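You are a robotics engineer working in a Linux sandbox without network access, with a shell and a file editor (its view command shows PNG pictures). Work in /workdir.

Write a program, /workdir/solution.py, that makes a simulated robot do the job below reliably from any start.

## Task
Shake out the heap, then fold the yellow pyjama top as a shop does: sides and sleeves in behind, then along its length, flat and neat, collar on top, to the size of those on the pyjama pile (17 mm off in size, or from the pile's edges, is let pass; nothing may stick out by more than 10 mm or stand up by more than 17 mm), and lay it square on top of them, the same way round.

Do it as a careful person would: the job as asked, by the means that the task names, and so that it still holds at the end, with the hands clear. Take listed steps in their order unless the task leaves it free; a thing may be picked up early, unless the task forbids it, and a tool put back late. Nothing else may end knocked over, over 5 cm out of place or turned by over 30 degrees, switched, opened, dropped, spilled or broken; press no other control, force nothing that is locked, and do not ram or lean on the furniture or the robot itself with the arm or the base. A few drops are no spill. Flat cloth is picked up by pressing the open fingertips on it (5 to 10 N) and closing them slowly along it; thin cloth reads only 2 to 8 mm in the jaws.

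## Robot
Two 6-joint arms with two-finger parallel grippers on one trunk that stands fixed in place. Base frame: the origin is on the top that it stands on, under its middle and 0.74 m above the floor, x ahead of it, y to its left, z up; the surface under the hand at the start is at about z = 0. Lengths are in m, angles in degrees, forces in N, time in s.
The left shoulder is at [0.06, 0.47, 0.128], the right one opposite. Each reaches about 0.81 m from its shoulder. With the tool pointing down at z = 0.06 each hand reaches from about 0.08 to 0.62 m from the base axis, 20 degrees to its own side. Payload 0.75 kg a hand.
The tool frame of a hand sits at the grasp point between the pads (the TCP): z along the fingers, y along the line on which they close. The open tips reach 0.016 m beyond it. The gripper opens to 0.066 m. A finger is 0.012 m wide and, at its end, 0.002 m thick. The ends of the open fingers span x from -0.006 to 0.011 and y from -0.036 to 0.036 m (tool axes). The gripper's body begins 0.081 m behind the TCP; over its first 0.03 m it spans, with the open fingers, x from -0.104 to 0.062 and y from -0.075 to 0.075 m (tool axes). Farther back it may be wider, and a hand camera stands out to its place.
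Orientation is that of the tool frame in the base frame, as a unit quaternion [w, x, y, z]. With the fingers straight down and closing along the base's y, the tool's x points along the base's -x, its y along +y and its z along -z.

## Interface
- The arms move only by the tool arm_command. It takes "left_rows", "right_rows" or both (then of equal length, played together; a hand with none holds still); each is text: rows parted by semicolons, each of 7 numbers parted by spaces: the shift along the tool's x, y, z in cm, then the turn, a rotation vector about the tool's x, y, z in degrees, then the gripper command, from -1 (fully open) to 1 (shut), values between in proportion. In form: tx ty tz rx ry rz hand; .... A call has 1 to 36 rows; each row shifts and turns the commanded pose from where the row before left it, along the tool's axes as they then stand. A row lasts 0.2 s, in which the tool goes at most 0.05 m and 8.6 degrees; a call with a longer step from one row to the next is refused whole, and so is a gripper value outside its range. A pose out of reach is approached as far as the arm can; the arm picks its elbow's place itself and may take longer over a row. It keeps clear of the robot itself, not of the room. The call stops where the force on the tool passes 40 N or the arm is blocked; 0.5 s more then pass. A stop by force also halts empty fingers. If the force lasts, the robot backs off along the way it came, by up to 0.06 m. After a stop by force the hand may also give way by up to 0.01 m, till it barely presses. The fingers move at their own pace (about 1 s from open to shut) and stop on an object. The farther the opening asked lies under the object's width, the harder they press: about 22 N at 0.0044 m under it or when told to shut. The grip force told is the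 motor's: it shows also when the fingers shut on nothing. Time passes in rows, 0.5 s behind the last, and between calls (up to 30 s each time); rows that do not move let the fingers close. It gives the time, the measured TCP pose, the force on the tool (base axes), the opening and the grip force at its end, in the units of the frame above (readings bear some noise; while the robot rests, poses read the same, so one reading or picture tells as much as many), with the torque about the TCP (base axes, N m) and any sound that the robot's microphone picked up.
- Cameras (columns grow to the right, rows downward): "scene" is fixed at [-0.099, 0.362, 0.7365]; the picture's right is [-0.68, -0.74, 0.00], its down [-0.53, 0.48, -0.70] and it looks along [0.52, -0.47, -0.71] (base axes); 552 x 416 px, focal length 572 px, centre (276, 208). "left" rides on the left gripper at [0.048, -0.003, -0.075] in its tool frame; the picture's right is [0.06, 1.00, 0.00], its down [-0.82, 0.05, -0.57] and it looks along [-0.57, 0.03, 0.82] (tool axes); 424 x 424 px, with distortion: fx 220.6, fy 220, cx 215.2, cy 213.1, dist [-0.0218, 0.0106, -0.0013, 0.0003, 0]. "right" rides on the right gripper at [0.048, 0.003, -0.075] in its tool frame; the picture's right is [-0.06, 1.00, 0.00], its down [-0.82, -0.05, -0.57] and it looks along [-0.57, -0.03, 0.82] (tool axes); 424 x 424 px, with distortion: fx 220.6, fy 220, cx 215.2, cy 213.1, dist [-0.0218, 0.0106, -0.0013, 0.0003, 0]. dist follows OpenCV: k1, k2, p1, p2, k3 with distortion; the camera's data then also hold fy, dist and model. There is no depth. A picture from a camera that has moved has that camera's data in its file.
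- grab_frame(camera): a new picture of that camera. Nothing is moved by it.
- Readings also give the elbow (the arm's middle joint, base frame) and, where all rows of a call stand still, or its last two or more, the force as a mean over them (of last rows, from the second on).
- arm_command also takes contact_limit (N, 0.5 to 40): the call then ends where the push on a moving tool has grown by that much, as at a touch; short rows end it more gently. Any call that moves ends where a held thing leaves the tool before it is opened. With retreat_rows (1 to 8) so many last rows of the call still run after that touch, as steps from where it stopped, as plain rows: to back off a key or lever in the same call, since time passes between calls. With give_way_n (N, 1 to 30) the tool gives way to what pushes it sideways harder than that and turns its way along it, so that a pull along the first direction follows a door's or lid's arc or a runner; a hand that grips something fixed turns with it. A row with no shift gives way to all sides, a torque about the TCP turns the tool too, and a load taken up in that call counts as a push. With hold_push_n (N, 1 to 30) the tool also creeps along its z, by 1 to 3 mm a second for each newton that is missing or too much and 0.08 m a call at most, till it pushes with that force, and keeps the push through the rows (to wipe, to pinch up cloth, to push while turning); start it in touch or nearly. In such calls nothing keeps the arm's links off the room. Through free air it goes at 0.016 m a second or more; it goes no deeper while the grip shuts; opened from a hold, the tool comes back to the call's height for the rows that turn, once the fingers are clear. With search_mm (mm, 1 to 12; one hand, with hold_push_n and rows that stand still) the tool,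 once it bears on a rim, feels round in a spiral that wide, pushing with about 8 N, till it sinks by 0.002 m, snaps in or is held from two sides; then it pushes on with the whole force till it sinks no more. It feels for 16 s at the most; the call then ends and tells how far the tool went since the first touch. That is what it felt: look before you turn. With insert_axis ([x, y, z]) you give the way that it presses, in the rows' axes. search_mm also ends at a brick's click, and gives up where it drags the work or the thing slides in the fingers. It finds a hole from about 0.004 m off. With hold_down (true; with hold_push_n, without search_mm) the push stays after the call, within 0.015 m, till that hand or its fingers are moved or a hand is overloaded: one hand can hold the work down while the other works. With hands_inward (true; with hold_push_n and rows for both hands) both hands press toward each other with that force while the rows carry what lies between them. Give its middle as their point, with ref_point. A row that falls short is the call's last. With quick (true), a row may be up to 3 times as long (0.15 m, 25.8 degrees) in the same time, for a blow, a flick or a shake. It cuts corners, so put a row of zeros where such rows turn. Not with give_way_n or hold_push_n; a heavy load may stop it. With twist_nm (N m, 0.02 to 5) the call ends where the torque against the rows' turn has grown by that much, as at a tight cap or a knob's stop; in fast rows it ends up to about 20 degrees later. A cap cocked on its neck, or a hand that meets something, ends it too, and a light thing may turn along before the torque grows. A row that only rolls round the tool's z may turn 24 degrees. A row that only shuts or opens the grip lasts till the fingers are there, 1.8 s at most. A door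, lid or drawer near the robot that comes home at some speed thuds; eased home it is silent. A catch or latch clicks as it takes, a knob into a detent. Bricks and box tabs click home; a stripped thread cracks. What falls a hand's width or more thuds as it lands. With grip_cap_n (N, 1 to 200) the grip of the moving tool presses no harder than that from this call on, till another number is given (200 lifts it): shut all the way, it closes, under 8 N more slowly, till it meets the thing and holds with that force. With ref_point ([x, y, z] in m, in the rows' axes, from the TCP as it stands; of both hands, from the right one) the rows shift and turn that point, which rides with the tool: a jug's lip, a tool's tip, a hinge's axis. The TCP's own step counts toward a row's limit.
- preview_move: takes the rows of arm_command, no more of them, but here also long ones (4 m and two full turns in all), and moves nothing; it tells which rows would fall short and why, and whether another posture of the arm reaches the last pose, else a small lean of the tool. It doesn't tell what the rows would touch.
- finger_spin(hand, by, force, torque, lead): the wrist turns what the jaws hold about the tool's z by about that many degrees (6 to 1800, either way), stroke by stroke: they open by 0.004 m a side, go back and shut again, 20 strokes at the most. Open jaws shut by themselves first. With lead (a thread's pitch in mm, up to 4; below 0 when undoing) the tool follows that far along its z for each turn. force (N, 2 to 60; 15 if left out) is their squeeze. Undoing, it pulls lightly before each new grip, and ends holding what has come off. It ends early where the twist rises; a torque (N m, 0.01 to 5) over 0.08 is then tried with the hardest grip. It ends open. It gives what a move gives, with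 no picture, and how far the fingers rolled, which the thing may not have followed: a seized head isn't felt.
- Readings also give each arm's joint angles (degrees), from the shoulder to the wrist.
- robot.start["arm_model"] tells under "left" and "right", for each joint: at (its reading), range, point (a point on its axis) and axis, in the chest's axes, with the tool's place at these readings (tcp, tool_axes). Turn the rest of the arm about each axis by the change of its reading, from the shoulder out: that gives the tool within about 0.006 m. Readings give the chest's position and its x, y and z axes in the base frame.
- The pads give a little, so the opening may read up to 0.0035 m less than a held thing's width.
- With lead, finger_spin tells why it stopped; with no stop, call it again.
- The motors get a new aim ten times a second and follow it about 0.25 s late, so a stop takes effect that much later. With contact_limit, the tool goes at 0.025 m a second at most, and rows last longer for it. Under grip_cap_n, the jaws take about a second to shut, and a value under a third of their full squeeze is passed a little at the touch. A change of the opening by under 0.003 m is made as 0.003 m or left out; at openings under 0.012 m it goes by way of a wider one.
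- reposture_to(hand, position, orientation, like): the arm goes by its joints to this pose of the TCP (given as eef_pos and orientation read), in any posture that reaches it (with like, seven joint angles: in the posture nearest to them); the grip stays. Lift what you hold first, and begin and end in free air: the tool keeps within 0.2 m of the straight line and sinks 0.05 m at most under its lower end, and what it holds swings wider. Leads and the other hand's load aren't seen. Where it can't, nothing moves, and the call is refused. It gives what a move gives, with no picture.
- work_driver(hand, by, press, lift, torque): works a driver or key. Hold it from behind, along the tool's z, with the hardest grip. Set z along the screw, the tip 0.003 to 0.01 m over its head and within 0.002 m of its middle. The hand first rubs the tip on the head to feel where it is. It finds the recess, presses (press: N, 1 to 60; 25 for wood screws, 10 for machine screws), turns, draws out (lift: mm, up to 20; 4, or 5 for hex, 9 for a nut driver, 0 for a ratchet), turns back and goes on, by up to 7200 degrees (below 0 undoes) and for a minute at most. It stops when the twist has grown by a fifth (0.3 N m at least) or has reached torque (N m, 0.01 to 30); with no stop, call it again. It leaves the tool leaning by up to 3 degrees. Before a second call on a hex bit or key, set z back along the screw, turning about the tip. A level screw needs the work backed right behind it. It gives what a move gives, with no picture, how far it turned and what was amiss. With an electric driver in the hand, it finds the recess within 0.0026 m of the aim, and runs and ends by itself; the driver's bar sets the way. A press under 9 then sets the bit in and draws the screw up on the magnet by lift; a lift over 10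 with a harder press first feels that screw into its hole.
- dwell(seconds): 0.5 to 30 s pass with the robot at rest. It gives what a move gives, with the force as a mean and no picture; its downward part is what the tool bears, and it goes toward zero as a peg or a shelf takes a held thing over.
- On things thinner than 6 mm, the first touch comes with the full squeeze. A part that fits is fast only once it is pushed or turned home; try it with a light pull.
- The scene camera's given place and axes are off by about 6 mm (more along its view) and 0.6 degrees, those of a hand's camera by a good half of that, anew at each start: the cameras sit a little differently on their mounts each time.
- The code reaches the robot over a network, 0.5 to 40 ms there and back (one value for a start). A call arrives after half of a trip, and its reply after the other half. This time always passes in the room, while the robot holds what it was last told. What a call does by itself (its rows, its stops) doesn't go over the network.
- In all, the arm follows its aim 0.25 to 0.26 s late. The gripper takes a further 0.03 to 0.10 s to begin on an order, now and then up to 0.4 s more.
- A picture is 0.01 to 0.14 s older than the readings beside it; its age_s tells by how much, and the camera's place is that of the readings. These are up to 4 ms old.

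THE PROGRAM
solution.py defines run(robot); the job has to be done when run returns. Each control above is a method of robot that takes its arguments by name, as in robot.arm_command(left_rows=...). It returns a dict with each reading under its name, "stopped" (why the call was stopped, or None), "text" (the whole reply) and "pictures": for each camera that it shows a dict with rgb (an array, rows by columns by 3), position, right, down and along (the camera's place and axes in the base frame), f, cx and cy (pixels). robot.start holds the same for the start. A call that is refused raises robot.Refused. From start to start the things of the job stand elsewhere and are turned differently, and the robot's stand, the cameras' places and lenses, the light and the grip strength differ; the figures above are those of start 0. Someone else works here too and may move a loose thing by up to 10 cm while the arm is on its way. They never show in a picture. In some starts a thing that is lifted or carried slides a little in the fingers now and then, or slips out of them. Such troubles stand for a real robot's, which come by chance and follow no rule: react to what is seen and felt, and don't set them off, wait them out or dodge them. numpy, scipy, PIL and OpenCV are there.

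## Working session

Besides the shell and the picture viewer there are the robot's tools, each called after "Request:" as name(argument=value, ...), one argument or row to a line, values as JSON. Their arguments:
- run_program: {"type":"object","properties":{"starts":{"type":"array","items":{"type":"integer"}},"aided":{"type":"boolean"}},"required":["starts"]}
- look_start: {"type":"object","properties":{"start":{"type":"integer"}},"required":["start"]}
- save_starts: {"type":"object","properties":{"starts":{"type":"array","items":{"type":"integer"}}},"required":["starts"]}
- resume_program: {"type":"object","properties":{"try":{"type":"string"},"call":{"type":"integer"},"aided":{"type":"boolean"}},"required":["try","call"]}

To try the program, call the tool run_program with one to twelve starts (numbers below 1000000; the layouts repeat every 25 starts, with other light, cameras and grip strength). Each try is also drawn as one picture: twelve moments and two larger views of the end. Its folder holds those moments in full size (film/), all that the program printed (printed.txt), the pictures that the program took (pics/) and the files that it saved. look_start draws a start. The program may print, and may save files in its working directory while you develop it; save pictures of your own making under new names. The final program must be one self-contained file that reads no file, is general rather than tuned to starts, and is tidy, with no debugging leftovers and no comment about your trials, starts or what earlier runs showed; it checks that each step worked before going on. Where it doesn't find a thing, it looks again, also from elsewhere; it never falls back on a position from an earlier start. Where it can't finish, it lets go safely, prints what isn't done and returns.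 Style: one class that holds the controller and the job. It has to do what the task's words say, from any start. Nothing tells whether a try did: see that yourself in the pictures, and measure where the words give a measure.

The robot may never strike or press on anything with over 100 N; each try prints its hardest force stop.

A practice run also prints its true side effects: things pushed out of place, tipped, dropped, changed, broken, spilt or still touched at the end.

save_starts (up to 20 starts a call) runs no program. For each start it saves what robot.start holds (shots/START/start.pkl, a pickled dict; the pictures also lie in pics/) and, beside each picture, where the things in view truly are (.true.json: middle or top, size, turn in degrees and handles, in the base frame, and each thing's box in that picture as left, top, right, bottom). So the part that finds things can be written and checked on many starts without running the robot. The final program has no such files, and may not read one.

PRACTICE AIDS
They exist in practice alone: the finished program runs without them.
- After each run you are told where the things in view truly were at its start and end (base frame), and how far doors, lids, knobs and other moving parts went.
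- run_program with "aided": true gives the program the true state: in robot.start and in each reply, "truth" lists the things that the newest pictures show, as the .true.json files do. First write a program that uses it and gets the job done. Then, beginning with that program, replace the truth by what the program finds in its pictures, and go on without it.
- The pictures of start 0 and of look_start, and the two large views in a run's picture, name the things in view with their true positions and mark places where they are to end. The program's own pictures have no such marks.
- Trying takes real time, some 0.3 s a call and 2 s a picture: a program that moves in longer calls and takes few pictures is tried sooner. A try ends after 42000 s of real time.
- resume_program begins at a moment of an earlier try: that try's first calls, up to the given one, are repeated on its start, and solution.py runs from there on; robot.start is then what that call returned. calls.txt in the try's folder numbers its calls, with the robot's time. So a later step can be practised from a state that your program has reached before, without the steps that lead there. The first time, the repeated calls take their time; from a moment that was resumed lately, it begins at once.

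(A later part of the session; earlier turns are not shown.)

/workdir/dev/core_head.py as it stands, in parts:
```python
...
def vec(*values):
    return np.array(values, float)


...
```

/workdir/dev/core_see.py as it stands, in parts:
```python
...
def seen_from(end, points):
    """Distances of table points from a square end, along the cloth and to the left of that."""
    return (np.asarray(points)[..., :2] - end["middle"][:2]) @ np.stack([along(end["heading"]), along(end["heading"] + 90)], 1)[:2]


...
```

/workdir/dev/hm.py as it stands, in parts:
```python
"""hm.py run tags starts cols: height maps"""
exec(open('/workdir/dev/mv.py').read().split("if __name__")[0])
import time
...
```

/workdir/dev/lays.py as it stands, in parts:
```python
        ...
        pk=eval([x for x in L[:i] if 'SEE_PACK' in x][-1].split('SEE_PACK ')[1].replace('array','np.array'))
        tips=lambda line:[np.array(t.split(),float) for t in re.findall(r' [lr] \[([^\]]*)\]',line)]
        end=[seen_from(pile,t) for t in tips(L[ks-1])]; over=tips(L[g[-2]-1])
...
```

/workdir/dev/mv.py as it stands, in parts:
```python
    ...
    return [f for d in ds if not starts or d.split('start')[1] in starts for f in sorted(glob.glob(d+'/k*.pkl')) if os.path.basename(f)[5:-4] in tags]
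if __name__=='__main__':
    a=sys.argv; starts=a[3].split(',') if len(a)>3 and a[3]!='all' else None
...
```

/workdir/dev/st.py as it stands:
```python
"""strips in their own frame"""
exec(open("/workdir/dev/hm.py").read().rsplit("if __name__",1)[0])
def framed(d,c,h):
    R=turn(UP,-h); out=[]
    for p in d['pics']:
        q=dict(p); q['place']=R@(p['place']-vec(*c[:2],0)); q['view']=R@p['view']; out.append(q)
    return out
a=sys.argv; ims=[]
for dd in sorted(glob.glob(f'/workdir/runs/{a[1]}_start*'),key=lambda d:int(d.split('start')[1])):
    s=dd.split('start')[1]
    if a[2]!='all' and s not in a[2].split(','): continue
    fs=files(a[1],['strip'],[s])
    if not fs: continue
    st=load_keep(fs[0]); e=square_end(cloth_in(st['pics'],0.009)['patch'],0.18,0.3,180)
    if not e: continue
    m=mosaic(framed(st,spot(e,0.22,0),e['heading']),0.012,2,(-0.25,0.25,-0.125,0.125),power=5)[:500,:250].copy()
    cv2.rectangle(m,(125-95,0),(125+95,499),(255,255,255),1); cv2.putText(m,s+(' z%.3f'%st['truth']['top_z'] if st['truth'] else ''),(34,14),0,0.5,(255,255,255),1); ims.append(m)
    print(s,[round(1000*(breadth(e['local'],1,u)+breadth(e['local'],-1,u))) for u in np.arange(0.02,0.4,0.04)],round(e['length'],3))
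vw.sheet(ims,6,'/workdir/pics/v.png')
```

Request:
run_program(
  starts=[75,77,78,79,80,82,83,86,89,90,95,98],
  aided=true,
)

```text
start 75: the program ran to its end; ended at 510 s after 369 calls; force stops 0; side effects: none; picture: runs/027_start75/film.png
truly, at the start (base frame, m): yellow pyjama top middle [0.288, 0.057, 0.032], its own corners (two of the hem, then the upper outer ends) [[0.209, 0.053, 0.001], [0.281, 0.062, 0.001], [0.337, -0.041, 0.001], [0.233, 0.134, 0.001]], the middle of its top edge [0.372, 0.035, 0.005], 20% lying open; folded pyjama top middle [0.374, -0.37, 0.031], turned -88.0 degrees; folded pyjama top middle [0.384, -0.365, 0.01], turned -91.0 degrees
truly, at the end (base frame, m): yellow pyjama top middle [0.363, -0.374, 0.054], its own corners (two of the hem, then the upper outer ends) [[0.459, -0.359, 0.054], [0.442, -0.415, 0.055], [0.389, -0.34, 0.052], [0.37, -0.418, 0.059]], the middle of its top edge [0.468, -0.389, 0.047], 27% lying open; folded pyjama top middle [0.381, -0.385, 0.031], turned -91.0 degrees; folded pyjama top middle [0.392, -0.383, 0.01], turned -91.0 degrees
done
75 real 3364

start 77: the program ran to its end; ended at 565 s after 403 calls; force stops 0; side effects: none; picture: runs/027_start77/film.png
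truly, at the start (base frame, m): yellow pyjama top middle [0.282, 0.039, 0.032], its own corners (two of the hem, then the upper outer ends) [[0.361, 0.044, 0.001], [0.289, 0.035, 0.001], [0.233, 0.137, 0.001], [0.337, -0.038, 0.001]], the middle of its top edge [0.198, 0.061, 0.005], 20% lying open; folded pyjama top middle [0.385, -0.43, 0.031], turned -69.0 degrees; folded pyjama top middle [0.393, -0.422, 0.01], turned -71.0 degrees
truly, at the end (base frame, m): yellow pyjama top middle [0.386, -0.439, 0.054], its own corners (two of the hem, then the upper outer ends) [[0.475, -0.409, 0.049], [0.457, -0.439, 0.048], [0.388, -0.395, 0.061], [0.427, -0.478, 0.054]], the middle of its top edge [0.483, -0.396, 0.029], 26% lying open; folded pyjama top middle [0.365, -0.458, 0.031], turned -72.0 degrees; folded pyjama top middle [0.381, -0.443, 0.01], turned -73.0 degrees
While laying the top on the pile, the fingers get no hold on the cloth.
done
77 real 4020

start 78: the program ran to its end; ended at 513 s after 386 calls; force stops 1, the hardest at 44 N; side effects: none; picture: runs/027_start78/film.png
truly, at the start (base frame, m): yellow pyjama top middle [0.288, 0.057, 0.032], its own corners (two of the hem, then the upper outer ends) [[0.209, 0.053, 0.001], [0.281, 0.062, 0.001], [0.337, -0.041, 0.001], [0.233, 0.134, 0.001]], the middle of its top edge [0.372, 0.035, 0.005], 20% lying open; folded pyjama top middle [0.266, -0.358, 0.031], turned -59.0 degrees; folded pyjama top middle [0.271, -0.353, 0.01], turned -61.0 degrees
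truly, at the end (base frame, m): yellow pyjama top middle [0.264, -0.356, 0.054], its own corners (two of the hem, then the upper outer ends) [[0.338, -0.308, 0.059], [0.331, -0.359, 0.056], [0.269, -0.298, 0.06], [0.329, -0.378, 0.054]], the middle of its top edge [0.361, -0.314, 0.046], 25% lying open; folded pyjama top middle [0.276, -0.363, 0.031], turned -64.0 degrees; folded pyjama top middle [0.283, -0.361, 0.01], turned -64.0 degrees
done
78 real 3211

start 79: the program ran to its end; ended at 504 s after 374 calls; force stops 0; side effects: none; picture: runs/027_start79/film.png
truly, at the start (base frame, m): yellow pyjama top middle [0.288, 0.057, 0.032], its own corners (two of the hem, then the upper outer ends) [[0.209, 0.053, 0.001], [0.281, 0.062, 0.001], [0.337, -0.041, 0.001], [0.233, 0.134, 0.001]], the middle of its top edge [0.372, 0.035, 0.005], 20% lying open; folded pyjama top middle [0.458, -0.412, 0.031], turned -117.0 degrees; folded pyjama top middle [0.467, -0.408, 0.01], turned -119.0 degrees
truly, at the end (base frame, m): yellow pyjama top middle [0.439, -0.411, 0.055], its own corners (two of the hem, then the upper outer ends) [[0.496, -0.44, 0.058], [0.49, -0.442, 0.059], [0.504, -0.395, 0.057], [0.444, -0.466, 0.054]], the middle of its top edge [0.537, -0.465, 0.043], 27% lying open; folded pyjama top middle [0.454, -0.413, 0.031], turned -120.0 degrees; folded pyjama top middle [0.459, -0.414, 0.01], turned -120.0 degrees
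done
79 real 3447

start 80: the program ran to its end; ended at 553 s after 378 calls; force stops 0; side effects: none; picture: runs/027_start80/film.png
truly, at the start (base frame, m): yellow pyjama top middle [0.282, 0.039, 0.032], its own corners (two of the hem, then the upper outer ends) [[0.361, 0.043, 0.001], [0.289, 0.034, 0.001], [0.233, 0.137, 0.001], [0.337, -0.038, 0.001]], the middle of its top edge [0.198, 0.061, 0.005], 20% lying open; folded pyjama top middle [0.359, -0.411, 0.031], turned -77.0 degrees; folded pyjama top middle [0.369, -0.399, 0.01], turned -80.0 degrees
truly, at the end (base frame, m): yellow pyjama top middle [0.336, -0.421, 0.055], its own corners (two of the hem, then the upper outer ends) [[0.393, -0.396, 0.057], [0.403, -0.425, 0.047], [0.356, -0.375, 0.059], [0.348, -0.459, 0.056]], the middle of its top edge [0.451, -0.409, 0.043], 26% lying open; folded pyjama top middle [0.367, -0.426, 0.031], turned -82.0 degrees; folded pyjama top middle [0.38, -0.416, 0.01], turned -82.0 degrees
done
80 real 3913

start 82: the program ran to its end; ended at 559 s after 405 calls; force stops 0; side effects: none; picture: runs/027_start82/film.png
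truly, at the start (base frame, m): yellow pyjama top middle [0.288, 0.057, 0.032], its own corners (two of the hem, then the upper outer ends) [[0.209, 0.053, 0.001], [0.281, 0.062, 0.001], [0.337, -0.041, 0.001], [0.233, 0.134, 0.001]], the middle of its top edge [0.372, 0.035, 0.005], 20% lying open; folded pyjama top middle [0.347, -0.354, 0.031], turned -61.0 degrees; folded pyjama top middle [0.353, -0.349, 0.01], turned -64.0 degrees
truly, at the end (base frame, m): yellow pyjama top middle [0.315, -0.378, 0.051], its own corners (two of the hem, then the upper outer ends) [[0.378, -0.322, 0.051], [0.381, -0.38, 0.05], [0.307, -0.346, 0.059], [0.345, -0.406, 0.05]], the middle of its top edge [0.423, -0.329, 0.043], 27% lying open; folded pyjama top middle [0.369, -0.357, 0.031], turned -64.0 degrees; folded pyjama top middle [0.376, -0.355, 0.01], turned -65.0 degrees
done
82 real 3830

start 83: the program ran to its end; ended at 601 s after 424 calls; force stops 0; side effects: none; picture: runs/027_start83/film.png
truly, at the start (base frame, m): yellow pyjama top middle [0.282, 0.039, 0.032], its own corners (two of the hem, then the upper outer ends) [[0.361, 0.043, 0.001], [0.289, 0.034, 0.001], [0.233, 0.137, 0.001], [0.337, -0.038, 0.001]], the middle of its top edge [0.198, 0.061, 0.005], 20% lying open; folded pyjama top middle [0.44, -0.411, 0.031], turned -89.0 degrees; folded pyjama top middle [0.45, -0.408, 0.01], turned -92.0 degrees
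truly, at the end (base frame, m): yellow pyjama top middle [0.447, -0.427, 0.054], its own corners (two of the hem, then the upper outer ends) [[0.531, -0.423, 0.047], [0.526, -0.454, 0.047], [0.466, -0.375, 0.062], [0.445, -0.466, 0.049]], the middle of its top edge [0.553, -0.418, 0.045], 27% lying open; folded pyjama top middle [0.455, -0.427, 0.031], turned -93.0 degrees; folded pyjama top middle [0.465, -0.426, 0.01], turned -93.0 degrees
While laying the top on the pile, the cloth has slipped or caught.
done
83 real 4192

start 86: the program ran to its end; ended at 595 s after 398 calls; force stops 0; side effects: none; picture: runs/027_start86/film.png
truly, at the start (base frame, m): yellow pyjama top middle [0.282, 0.039, 0.032], its own corners (two of the hem, then the upper outer ends) [[0.361, 0.044, 0.001], [0.289, 0.035, 0.001], [0.233, 0.137, 0.001], [0.337, -0.038, 0.001]], the middle of its top edge [0.198, 0.061, 0.005], 20% lying open; folded pyjama top middle [0.462, -0.45, 0.031], turned -87.0 degrees
truly, at the end (base frame, m): yellow pyjama top middle [0.461, -0.463, 0.055], its own corners (two of the hem, then the upper outer ends) [[0.527, -0.445, 0.05], [0.509, -0.509, 0.051], [0.485, -0.407, 0.061], [0.485, -0.491, 0.046]], the middle of its top edge [0.58, -0.455, 0.044], 29% lying open; folded pyjama top middle [0.473, -0.461, 0.031], turned -90.0 degrees; folded pyjama top middle [0.485, -0.459, 0.01], turned -90.0 degrees
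done
86 real 3886

start 89: the program ran to its end; ended at 589 s after 399 calls; force stops 0; side effects: none; picture: runs/027_start89/film.png
truly, at the start (base frame, m): yellow pyjama top middle [0.288, 0.057, 0.032], its own corners (two of the hem, then the upper outer ends) [[0.209, 0.053, 0.001], [0.281, 0.062, 0.001], [0.337, -0.041, 0.001], [0.233, 0.134, 0.001]], the middle of its top edge [0.372, 0.035, 0.005], 20% lying open; folded pyjama top middle [0.287, -0.399, 0.031], turned -70.0 degrees; folded pyjama top middle [0.295, -0.389, 0.01], turned -72.0 degrees
truly, at the end (base frame, m): yellow pyjama top middle [0.284, -0.412, 0.055], its own corners (two of the hem, then the upper outer ends) [[0.374, -0.387, 0.052], [0.365, -0.41, 0.052], [0.291, -0.362, 0.061], [0.305, -0.452, 0.05]], the middle of its top edge [0.376, -0.397, 0.05], 26% lying open; folded pyjama top middle [0.294, -0.413, 0.031], turned -76.0 degrees; folded pyjama top middle [0.303, -0.405, 0.01], turned -75.0 degrees
done
89 real 4102

start 90: the program ran to its end; ended at 688 s after 470 calls; force stops 0; side effects: none; picture: runs/027_start90/film.png
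truly, at the start (base frame, m): yellow pyjama top middle [0.288, 0.057, 0.032], its own corners (two of the hem, then the upper outer ends) [[0.209, 0.053, 0.001], [0.281, 0.062, 0.001], [0.337, -0.041, 0.001], [0.233, 0.134, 0.001]], the middle of its top edge [0.372, 0.035, 0.005], 20% lying open; folded pyjama top middle [0.39, -0.343, 0.031], turned -104.0 degrees; folded pyjama top middle [0.4, -0.343, 0.01], turned -106.0 degrees
truly, at the end (base frame, m): yellow pyjama top middle [0.313, -0.337, 0.058], its own corners (two of the hem, then the upper outer ends) [[0.408, -0.367, 0.06], [0.388, -0.381, 0.054], [0.339, -0.309, 0.054], [0.305, -0.39, 0.058]], the middle of its top edge [0.401, -0.38, 0.06], 20% lying open; folded pyjama top middle [0.369, -0.352, 0.031], turned -105.0 degrees; folded pyjama top middle [0.376, -0.354, 0.01], turned -106.0 degrees
While laying the top on the pile, the fingers get no hold on the cloth.
While laying the top on the pile, the fingers get no hold on the cloth.
failed the fingers get no hold on the cloth
90 real 5179

start 95: the program ran to its end; ended at 542 s after 374 calls; force stops 0; side effects: none; picture: runs/027_start95/film.png
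truly, at the start (base frame, m): yellow pyjama top middle [0.282, 0.039, 0.032], its own corners (two of the hem, then the upper outer ends) [[0.361, 0.044, 0.001], [0.289, 0.035, 0.001], [0.233, 0.137, 0.001], [0.337, -0.038, 0.001]], the middle of its top edge [0.198, 0.061, 0.005], 20% lying open; folded pyjama top middle [0.455, -0.344, 0.031], turned -118.0 degrees; folded pyjama top middle [0.464, -0.34, 0.01], turned -121.0 degrees
truly, at the end (base frame, m): yellow pyjama top middle [0.434, -0.336, 0.059], its own corners (two of the hem, then the upper outer ends) [[0.462, -0.325, 0.061], [0.456, -0.368, 0.046], [0.492, -0.315, 0.062], [0.44, -0.336, 0.072]], the middle of its top edge [0.549, -0.406, 0.042], 27% lying open; folded pyjama top middle [0.45, -0.351, 0.031], turned -122.0 degrees; folded pyjama top middle [0.457, -0.349, 0.01], turned -122.0 degrees
done
95 real 3211

start 98: the program ran to its end; ended at 576 s after 429 calls; force stops 0; side effects: none; picture: runs/027_start98/film.png
truly, at the start (base frame, m): yellow pyjama top middle [0.282, 0.039, 0.032], its own corners (two of the hem, then the upper outer ends) [[0.361, 0.043, 0.001], [0.289, 0.034, 0.001], [0.233, 0.137, 0.001], [0.337, -0.038, 0.001]], the middle of its top edge [0.198, 0.061, 0.005], 20% lying open; folded pyjama top middle [0.455, -0.416, 0.031], turned -113.0 degrees; folded pyjama top middle [0.464, -0.411, 0.01], turned -116.0 degrees
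truly, at the end (base frame, m): yellow pyjama top middle [0.433, -0.418, 0.056], its own corners (two of the hem, then the upper outer ends) [[0.487, -0.439, 0.049], [0.458, -0.448, 0.048], [0.476, -0.386, 0.058], [0.433, -0.463, 0.052]], the middle of its top edge [0.538, -0.455, 0.043], 27% lying open; folded pyjama top middle [0.446, -0.419, 0.031], turned -114.0 degrees; folded pyjama top middle [0.455, -0.418, 0.01], turned -116.0 degrees
While laying the top on the pile, the fingers get no hold on the cloth.
done
98 real 4007
```

```bash
cd /workdir; NOH=1 python3 dev/pv.py 027 laid 75,77,78,79,80,82 6; for s in 75 77 78 79 80 82 83 86 89 90 95 98; do head -1 runs/027_start$s/log.txt | cut -d' ' -f4- | sed "s/'ATTEMPTS.*LANDING': 0.008,//"; done
```

```text
75 { 'HEM_ALLOWANCE': 0.012, 'CUFF_AT': (0.318, 0.247), 'EXTRA_LENGTH': 0.008, 'COLLAR_PINCH': Pinch(depth=0.02, opening=0.038, tilt=4, sweep=True), 'PAT_LEVEL': 0.012}
77 { 'HEM_ALLOWANCE': 0.02, 'CUFF_AT': (0.318, 0.247), 'EXTRA_LENGTH': 0.013, 'COLLAR_PINCH': Pinch(depth=0.02, opening=0.038, tilt=4, sweep=True), 'PAT_LEVEL': 0.012}
78 { 'HEM_ALLOWANCE': 0.012, 'CUFF_AT': (0.329, 0.247), 'EXTRA_LENGTH': 0.018, 'COLLAR_PINCH': Pinch(depth=0.02, opening=0.038, tilt=4, sweep=True), 'PAT_LEVEL': 0.012}
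79 { 'HEM_ALLOWANCE': 0.02, 'CUFF_AT': (0.329, 0.247), 'EXTRA_LENGTH': 0.008, 'COLLAR_PINCH': Pinch(depth=0.02, opening=0.038, tilt=4, sweep=True), 'PAT_LEVEL': 0.004}
80 { 'HEM_ALLOWANCE': 0.012, 'CUFF_AT': (0.318, 0.247), 'EXTRA_LENGTH': 0.013, 'COLLAR_PINCH': Pinch(depth=0.02, opening=0.038, tilt=4, sweep=True), 'PAT_LEVEL': 0.004}
82 { 'HEM_ALLOWANCE': 0.02, 'CUFF_AT': (0.318, 0.247), 'EXTRA_LENGTH': 0.018, 'COLLAR_PINCH': Pinch(depth=0.02, opening=0.038, tilt=4, sweep=True), 'PAT_LEVEL': 0.004}
83 { 'HEM_ALLOWANCE': 0.012, 'CUFF_AT': (0.329, 0.247), 'EXTRA_LENGTH': 0.008, 'COLLAR_PINCH': Pinch(depth=0.018, opening=0.036, tilt=0, sweep=False), 'PAT_LEVEL': 0.012}
86 { 'HEM_ALLOWANCE': 0.02, 'CUFF_AT': (0.329, 0.247), 'EXTRA_LENGTH': 0.013, 'COLLAR_PINCH': Pinch(depth=0.018, opening=0.036, tilt=0, sweep=False), 'PAT_LEVEL': 0.012}
89 { 'HEM_ALLOWANCE': 0.012, 'CUFF_AT': (0.318, 0.247), 'EXTRA_LENGTH': 0.018, 'COLLAR_PINCH': Pinch(depth=0.018, opening=0.036, tilt=0, sweep=False), 'PAT_LEVEL': 0.012}
90 { 'HEM_ALLOWANCE': 0.02, 'CUFF_AT': (0.318, 0.247), 'EXTRA_LENGTH': 0.008, 'COLLAR_PINCH': Pinch(depth=0.018, opening=0.036, tilt=0, sweep=False), 'PAT_LEVEL': 0.004}
95 { 'HEM_ALLOWANCE': 0.012, 'CUFF_AT': (0.329, 0.247), 'EXTRA_LENGTH': 0.013, 'COLLAR_PINCH': Pinch(depth=0.018, opening=0.036, tilt=0, sweep=False), 'PAT_LEVEL': 0.004}
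98 { 'HEM_ALLOWANCE': 0.02, 'CUFF_AT': (0.329, 0.247), 'EXTRA_LENGTH': 0.018, 'COLLAR_PINCH': Pinch(depth=0.018, opening=0.036, tilt=0, sweep=False), 'PAT_LEVEL': 0.004}
```

View /workdir/pics/v.png

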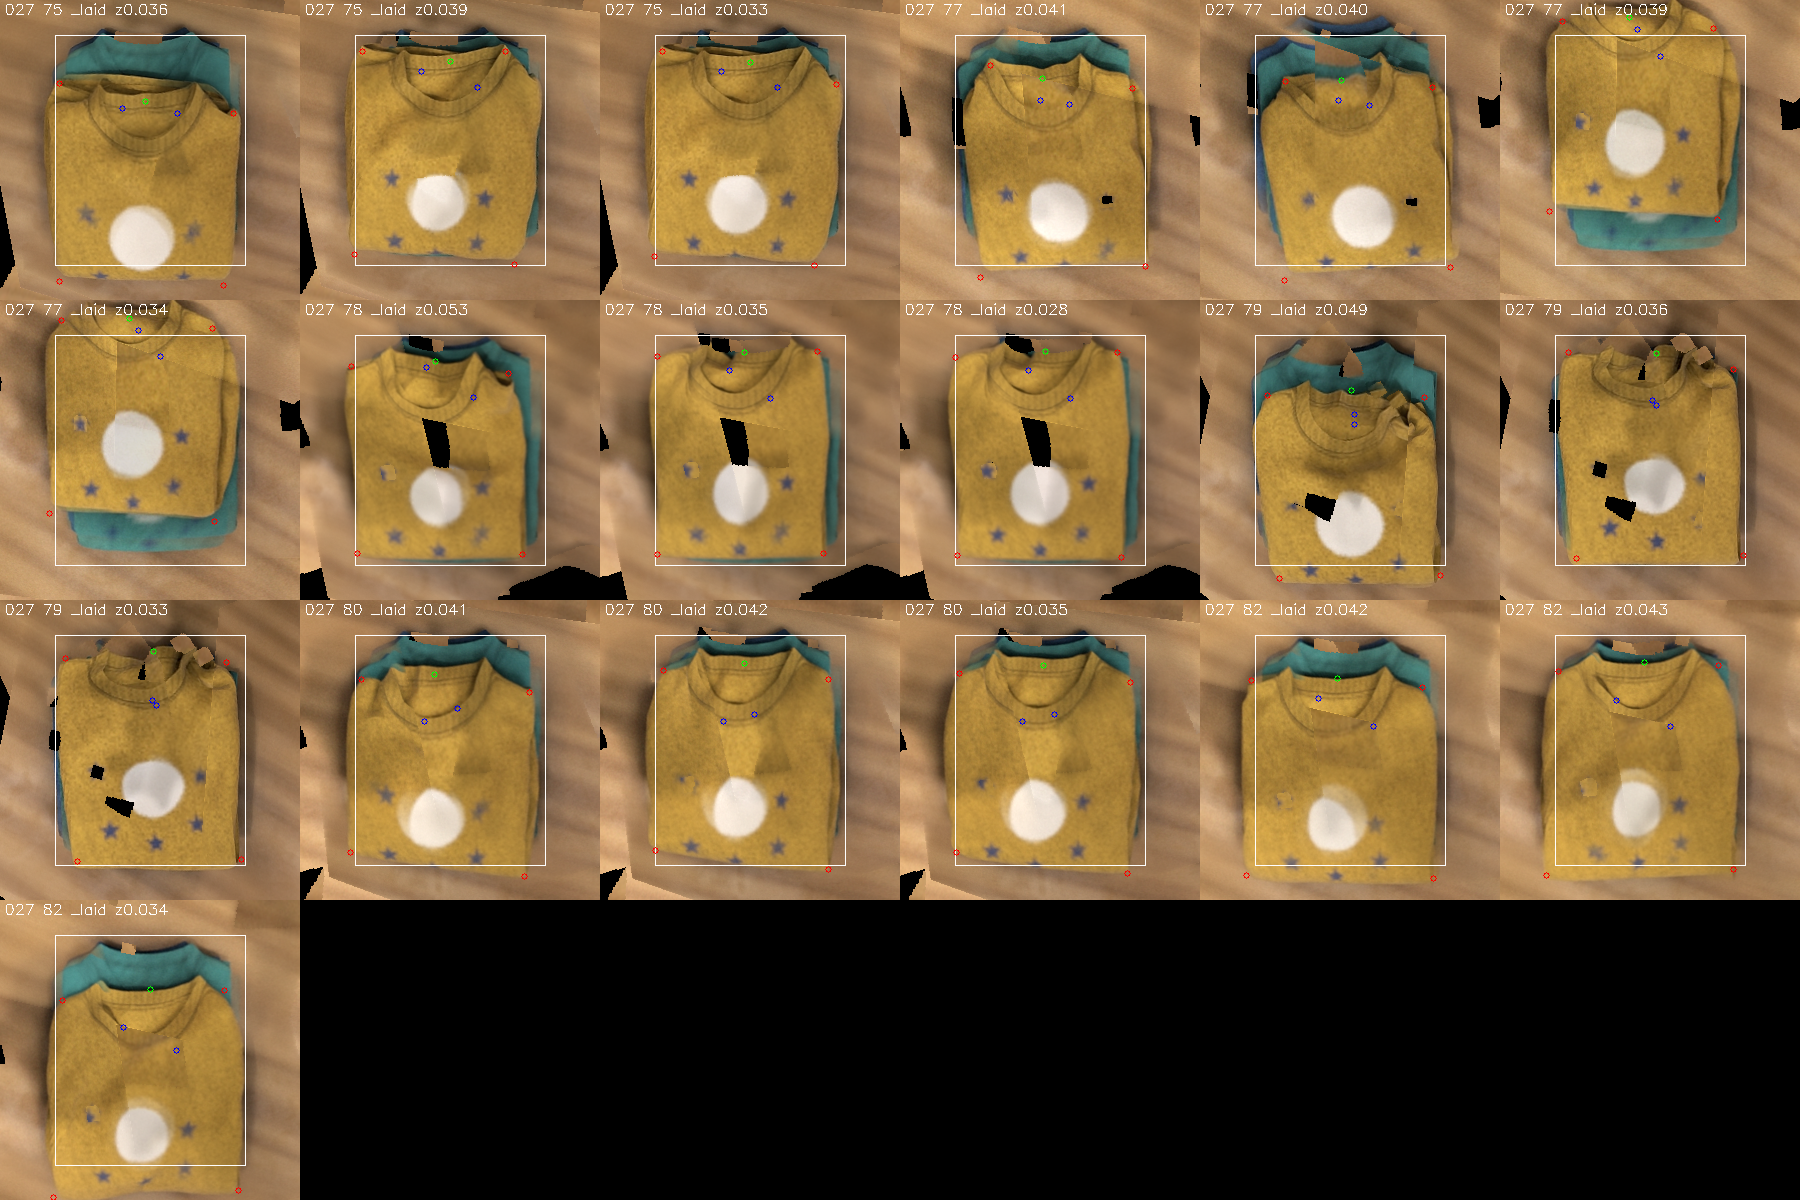

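```bash
cd /workdir; NOH=1 python3 dev/pv.py 027 laid 83,86,89,90,95,98 6
```

```text
(no output)
```

View /workdir/pics/v.png

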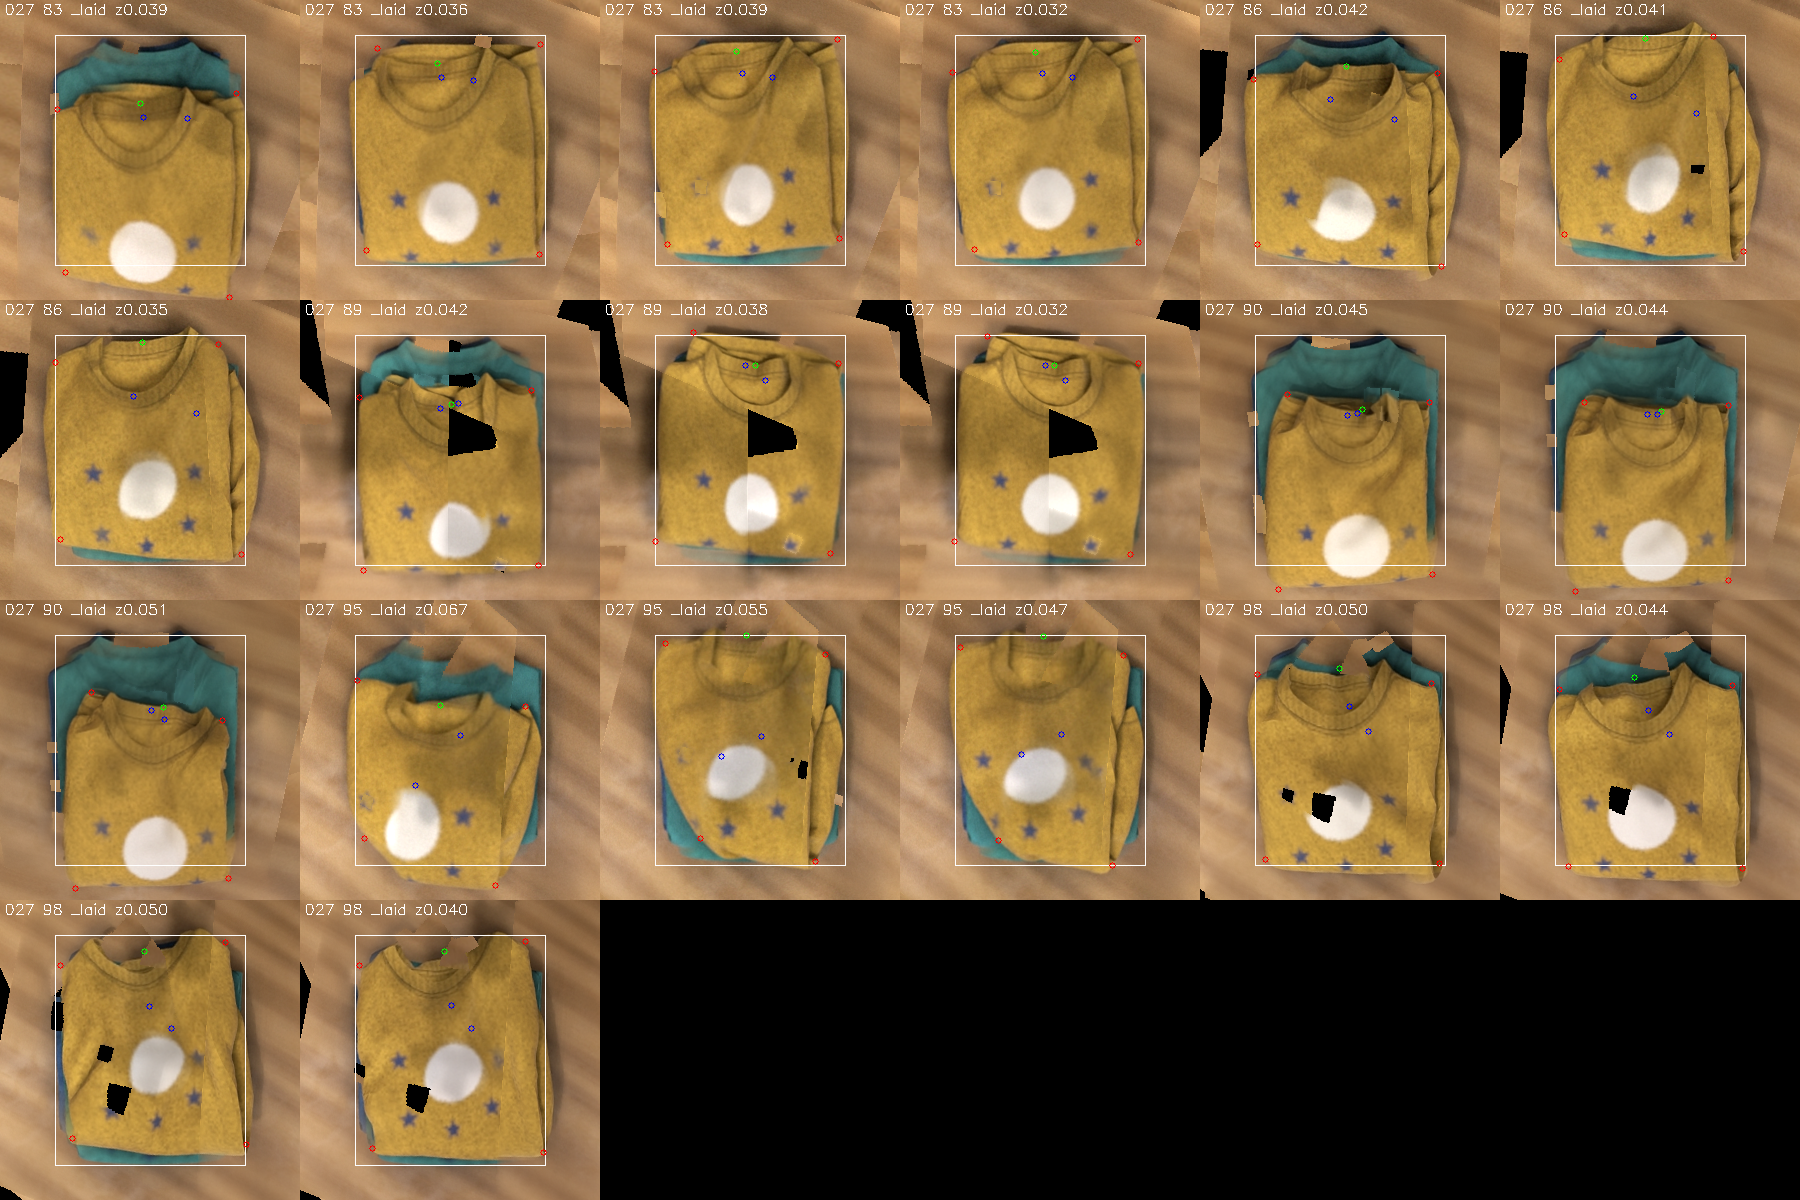

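```bash
cd /workdir; python3 dev/lays.py 027; grep "KEEP.*final" runs/027_start75/log.txt | tail -1; for s in 75 77 78 79 80 82 83 86 89 90 95 98; do echo -n "$s: "; grep OVERHANGS runs/027_start$s/log.txt | cut -d']' -f2- | tr '\n' ' '; grep "PINCH draw" runs/027_start$s/log.txt | awk '{printf "%s %s; ", substr($(NF-1),1,1), $NF}'; echo; done
```

```text
75 L  222 held  177  -61  174   62 dz   -4 end   34   71   36  -71 | est    4    1   0 | fold u -132 -136 v    9  164 neck   49    4 hd 14
77 L  231 held  167  -55  164   56 dz   -9 end   38   61   38  -65 | est    5    0   0 | fold u -127 -117 v  -13  165 neck   72    8 hd 23
78 L  241 held  161  -75  147   48 dz    3 end   32   80   19  -61 | est   -2   -1   0 | fold u -104 -105 v   10  165 neck   88   14 hd 24
79 L  236 held  154  -60  155   61 dz   -1 end   15   73   16  -61 | est   -6    4   0 | fold u -129 -125 v  -10  162 neck   59   -2 hd 30
80 L  235 held  164  -61  162   59 dz   -6 end   32   68   34  -68 | est    1   -1   1 | fold u -103 -127 v   13  174 neck   76   15 hd 14
82 L  236 held  169  -62  164   60 dz  -10 end   24   69   26  -70 | est   -4    2   0 | fold u -125 -128 v   10  186 neck   72   12 hd 20
83 L  223 held  178  -55  173   56 dz   -3 end   30   63   25  -64 | est   -7    1   0 | fold u -122 -148 v    3  164 neck   47    9 hd 22
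86 L  240 held  173  -54  170   61 dz   -1 end   33   64   32  -65 | est    1    2   0 | fold u  -95 -116 v    0  184 neck   84    3 hd 24
89 L  230 held  166  -57  161   58 dz   -3 end   28   62   28  -71 | est   -3   -3   0 | fold u -121 -116 v   -1  175 neck   46   -2 hd 1
90 L  225 held  171  -53  167   52 dz    1 end   26   62   21  -59 | est   -3    2   0 | fold u -140 -125 v   -5  153 neck   40  -12 hd 13
95 L  225 held  178  -52  174   62 dz    0 end   35   67   30  -65 | est   -3   -1   0 | fold u  -88 -135 v   20  131 neck   45    9 hd 34
98 L  236 held  168  -57  164   67 dz    1 end   28   69   26  -74 | est   -7   -1   1 | fold u -109 -113 v   -3  173 neck   81   10 hd 28
[507.9 3363 #368] KEEP 23 final {'centre': [0.363, -0.374, 0.054], 'corners': [[0.263, -0.447, 0.059], [0.443, -0.474, 0.045], [0.481, -0.3, 0.057], [0.277, -0.286, 0.048]], 'top_z': 0.076, 'own_corners': [[0.459, -0.359, 0.054], [0.442, -0.415, 0.055], [0.389, -0.34, 0.052], [0.37, -0.418, 0.059]], 'lies_open': 0.27, 'neck': [0.468, -0.389, 0.047]} PILES {True: ([0.381, -0.385, 0.031], -91.0), False: ([0.392, -0.383, 0.01], -91.0)}
75:  OVERHANGS [-0.0102  0.0013  0.0104 -0.001 ] l 0.0031; r 0.0043; 
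77:  OVERHANGS [ 0.0042 -0.0112  0.0053  0.0062] l 0.0; l 0.0; l 0.0; l 0.0; l 0.0045; r 0.0022; 
78:  OVERHANGS [-0.0042 -0.0074  0.0093 -0.0143] l 0.0019; r 0.0022; 
79:  OVERHANGS [-0.0033 -0.     -0.0046 -0.0018] l 0.002; r 0.0019; 
80:  OVERHANGS [-0.0147  0.0108  0.0141 -0.0061] l 0.0008; l 0.0025; r 0.0; r 0.0; r 0.0025; 
82:  OVERHANGS [-0.023   0.0138  0.0129 -0.006 ] l 0.0; l 0.003; r 0.0034; 
83:  OVERHANGS [ 0.0071 -0.014   0.0065  0.0068] l 0.0; l 0.0035; r 0.0; r 0.0043; l 0.0017; r 0.0; r 0.002; 
86:  OVERHANGS [ 0.0058 -0.0078  0.0078  0.0154] l 0.0; l 0.0056; r 0.004; 
89:  OVERHANGS [ 0.0109 -0.0088  0.0044 -0.0022] l 0.0; l 0.0023; r 0.0; r 0.0; r 0.0014; r 0.003; 
90: l 0.0; l 0.0; l 0.0; l 0.0; l 0.0047; r 0.0; r 0.0; r 0.0; r 0.0; l 0.0021; r 0.0; r 0.0; r 0.0; r 0.0; 
95:  OVERHANGS [ 0.0103  0.0048  0.0079 -0.0027] l 0.0029; r 0.0022; 
98:  OVERHANGS [ 0.0048 -0.0047 -0.0008  0.0106] l 0.0; l 0.0; l 0.0; l 0.0; l 0.002; r 0.0; r 0.002; 
```

```bash
cd /workdir; python3 dev/st.py 027 all
```

```text
75 [160, 158, 156, 162, 162, 164, 164, 170, 176, 180] 0.436
77 [152, 154, 154, 160, 164, 166, 166, 168, 170, 170] 0.434
78 [150, 150, 154, 158, 160, 160, 160, 166, 172, 172] 0.428
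79 [144, 146, 146, 150, 156, 160, 162, 170, 178, 188] 0.43
80 [147, 150, 158, 164, 166, 166, 166, 166, 177, 185] 0.436
82 [165, 171, 169, 171, 174, 176, 176, 176, 187, 174] 0.441
83 [156, 156, 154, 156, 158, 160, 164, 168, 172, 174] 0.436
86 [162, 162, 160, 166, 170, 172, 168, 164, 174, 170] 0.45
89 [157, 157, 159, 161, 163, 163, 165, 173, 177, 181] 0.43
90 [152, 154, 156, 156, 158, 154, 152, 156, 160, 160] 0.432
95 [136, 138, 146, 150, 152, 156, 160, 162, 166, 170] 0.438
98 [141, 151, 153, 161, 165, 165, 165, 175, 181, 185] 0.439
```

View /workdir/pics/v.png

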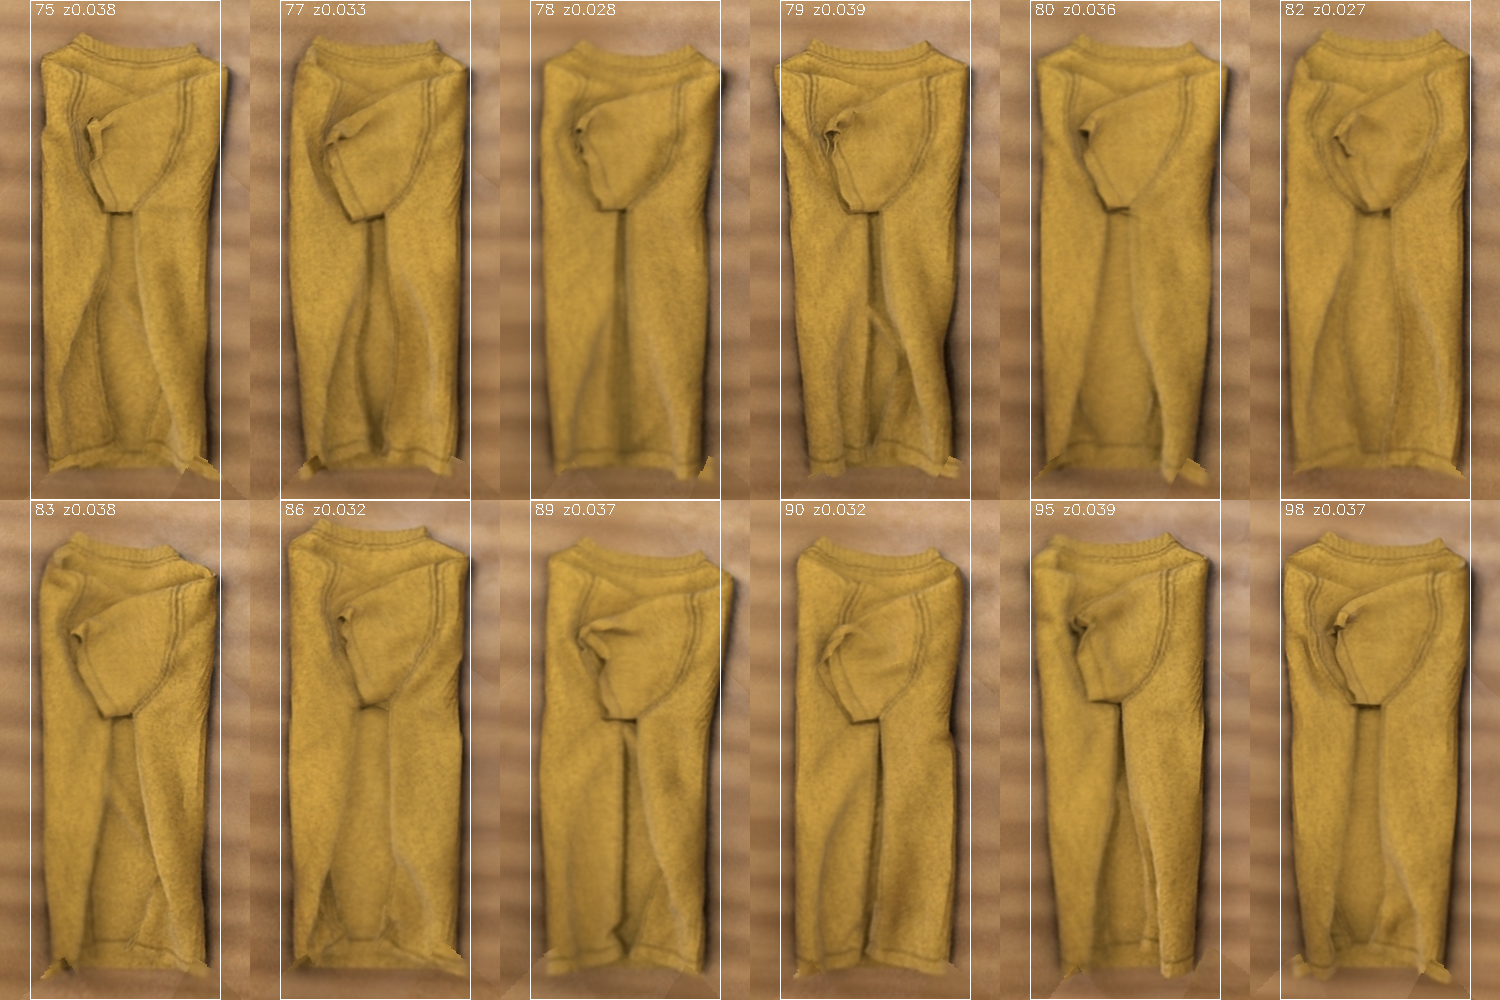

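```bash
cd /workdir; cat > dev/dr.py <<'E'
"""dr.py run starts: what happened on the pile, in the frame of the pile as first laid on"""
exec(open('/workdir/dev/mv.py').read().split("if __name__")[0])
import re
mm=lambda a:' '.join('%4d'%round(1000*x) for x in np.ravel(a))
for dd in sorted(glob.glob(f'/workdir/runs/{sys.argv[1]}_start*'),key=lambda d:int(d.split('start')[1])):
    s=dd.split('start')[1]
    if sys.argv[2]!='all' and s not in sys.argv[2].split(','): continue
    L=open(dd+'/log.txt').read().split('\n'); F=None; print('--',s)
    for i,l in enumerate(L):
        if 'KEEP' in l and ' laid ' in l:
            P=eval(l.split('PILES ')[1]); t=eval(l[l.index('{'):l.index(' PILES')]); c,h=P[True]
            F=F or dict(middle=vec(*c[:2],0),heading=h+90); G=dict(middle=vec(*c[:2],0),heading=h+90)
            C=seen_from(G,np.array(t['corners'])); print('  pile',mm(seen_from(F,c)),'%3d'%(h+90-F['heading']),'low',mm(seen_from(F,P[False][0])),'| neck',mm(seen_from(G,t['neck'])),'fold',mm(np.sort(C[:,0])[:2]),'z',mm(t['top_z']-.042))
        if F and 'PINCH' in l and len(sys.argv)>3:
            tp=lambda x:np.array(re.findall(r' [lr] \[([^\]]*)\]',x)[0].split(),float)
            a,b=tp(L[i-2]),tp(L[i-1]); print('     ',l.split('PINCH')[1],'before',mm(seen_from(F,a)),mm(a[2]-.042),'after',mm(seen_from(F,b)),mm(b[2]-.042),re.findall(r'F\[[^\]]*\]',L[i-2]+L[i-1]))
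E
python3 dev/dr.py 027 all v
```

```text
-- 75
  pile    0    0   0 low   12    6 | neck   49    4 fold -136 -132 z   36
       draw_out left 0.0031 before   72   54   10 after   57   54   12 ['F[0.8, 0.7, 13.5]', 'F[4.6, -3.6, 8.5]']
       draw_out right 0.0043 before   67  -37    7 after   52  -37    8 ['F[1.7, -0.5, 7.4]', 'F[6.6, 2.8, 7.2]']
  pile    0    0  -1 low   12    6 | neck   88   -1 fold -115 -104 z   39
  pile    0    0  -1 low   12    6 | neck   87   -1 fold -116 -106 z   33
-- 77
  pile    0    0   0 low    9    1 | neck   72    8 fold -127 -117 z   41
       draw_out left 0.0 before   88   57    5 after   75   56    9 ['F[0.0, -0.7, 11.5]', 'F[3.0, -2.1, 8.2]']
       draw_out left 0.0 before   85   54    4 after   72   53    9 ['F[1.7, -1.9, 9.7]', 'F[0.5, 1.5, 5.9]']
       draw_out left 0.0 before   77   64    3 after   76   62    0 ['F[1.9, -4.8, 4.4]', 'F[7.5, -3.8, 8.0]']
       draw_out left 0.0 before   76   60    0 after   65   59    1 ['F[1.8, -3.3, 5.5]', 'F[3.7, -1.4, 4.1]']Traceback (most recent call last):
  File "/workdir/dev/dr.py", line 16, in <module>
    a,b=tp(L[i-2]),tp(L[i-1]); print('     ',l.split('PINCH')[1],'before',mm(seen_from(F,a)),mm(a[2]-.042),'after',mm(seen_from(F,b)),mm(b[2]-.042),re.findall(r'F\[[^\]]*\]',L[i-2]+L[i-1]))
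        ~~^^^^^^^^
  File "/workdir/dev/dr.py", line 15, in <lambda>
    tp=lambda x:np.array(re.findall(r' [lr] \[([^\]]*)\]',x)[0].split(),float)
                         ~~~~~~~~~~~~~~~~~~~~~~~~~~~~~~~~~~~^^^
IndexError: list index out of range
```

```bash
cd /workdir; sed -i "s/a,b=tp(L\[i-2\]),tp(L\[i-1\]); print/M=[x for x in L[i-6:i] if ' F[' in x]; a,b=tp(M[-2]),tp(M[-1]); print/; s/L\[i-2\]+L\[i-1\]))/M[-2]+M[-1]))/" dev/dr.py; python3 dev/dr.py 027 77,78,79,80,82,83,86,89,90,95,98 v | sed 's/draw_out//; s/before//; s/after/->/' | tr -d "'[],"; grep STOP runs/027_start*/log.txt | cut -c1-220
```

```text
-- 77
  pile    0    0   0 low    9    1 | neck   72    8 fold -127 -117 z   41
        left 0.0    88   57    5 ->   75   56    9 F0.0 -0.7 11.5 F3.0 -2.1 8.2
        left 0.0    85   54    4 ->   72   53    9 F1.7 -1.9 9.7 F0.5 1.5 5.9
        left 0.0    77   64    3 ->   76   62    0 F1.9 -4.8 4.4 F7.5 -3.8 8.0
        left 0.0    76   60    0 ->   65   59    1 F1.8 -3.3 5.5 F3.7 -1.4 4.1
runs/027_start78/log.txt:[379.2 2284 #307] STOP lay_on_pile stopped in row 12 (left hand): the force on the tool passed its limit at 44 N (the readings are from after the stop); the commanded pose is now the measured one
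runs/027_start89/log.txt:[502.4 3699 #352] STOP draw_out stopped in row 10 (right hand): the held thing left the tool; the commanded pose is now the measured one
runs/027_start95/log.txt:[452.2 2958 #327] STOP draw_out stopped in row 10 (right hand): the held thing left the tool; the commanded pose is now the measured oneTraceback (most recent call last):
  File "/workdir/dev/dr.py", line 16, in <module>
    M=[x for x in L[i-6:i] if ' F[' in x]; a,b=tp(M[-2]),tp(M[-1]); print('     ',l.split('PINCH')[1],'before',mm(seen_from(F,a)),mm(a[2]-.042),'after',mm(seen_from(F,b)),mm(b[2]-.042),re.findall(r'F\[[^\]]*\]',M[-2]+M[-1]))
                                                  ~^^^^
IndexError: list index out of range
```

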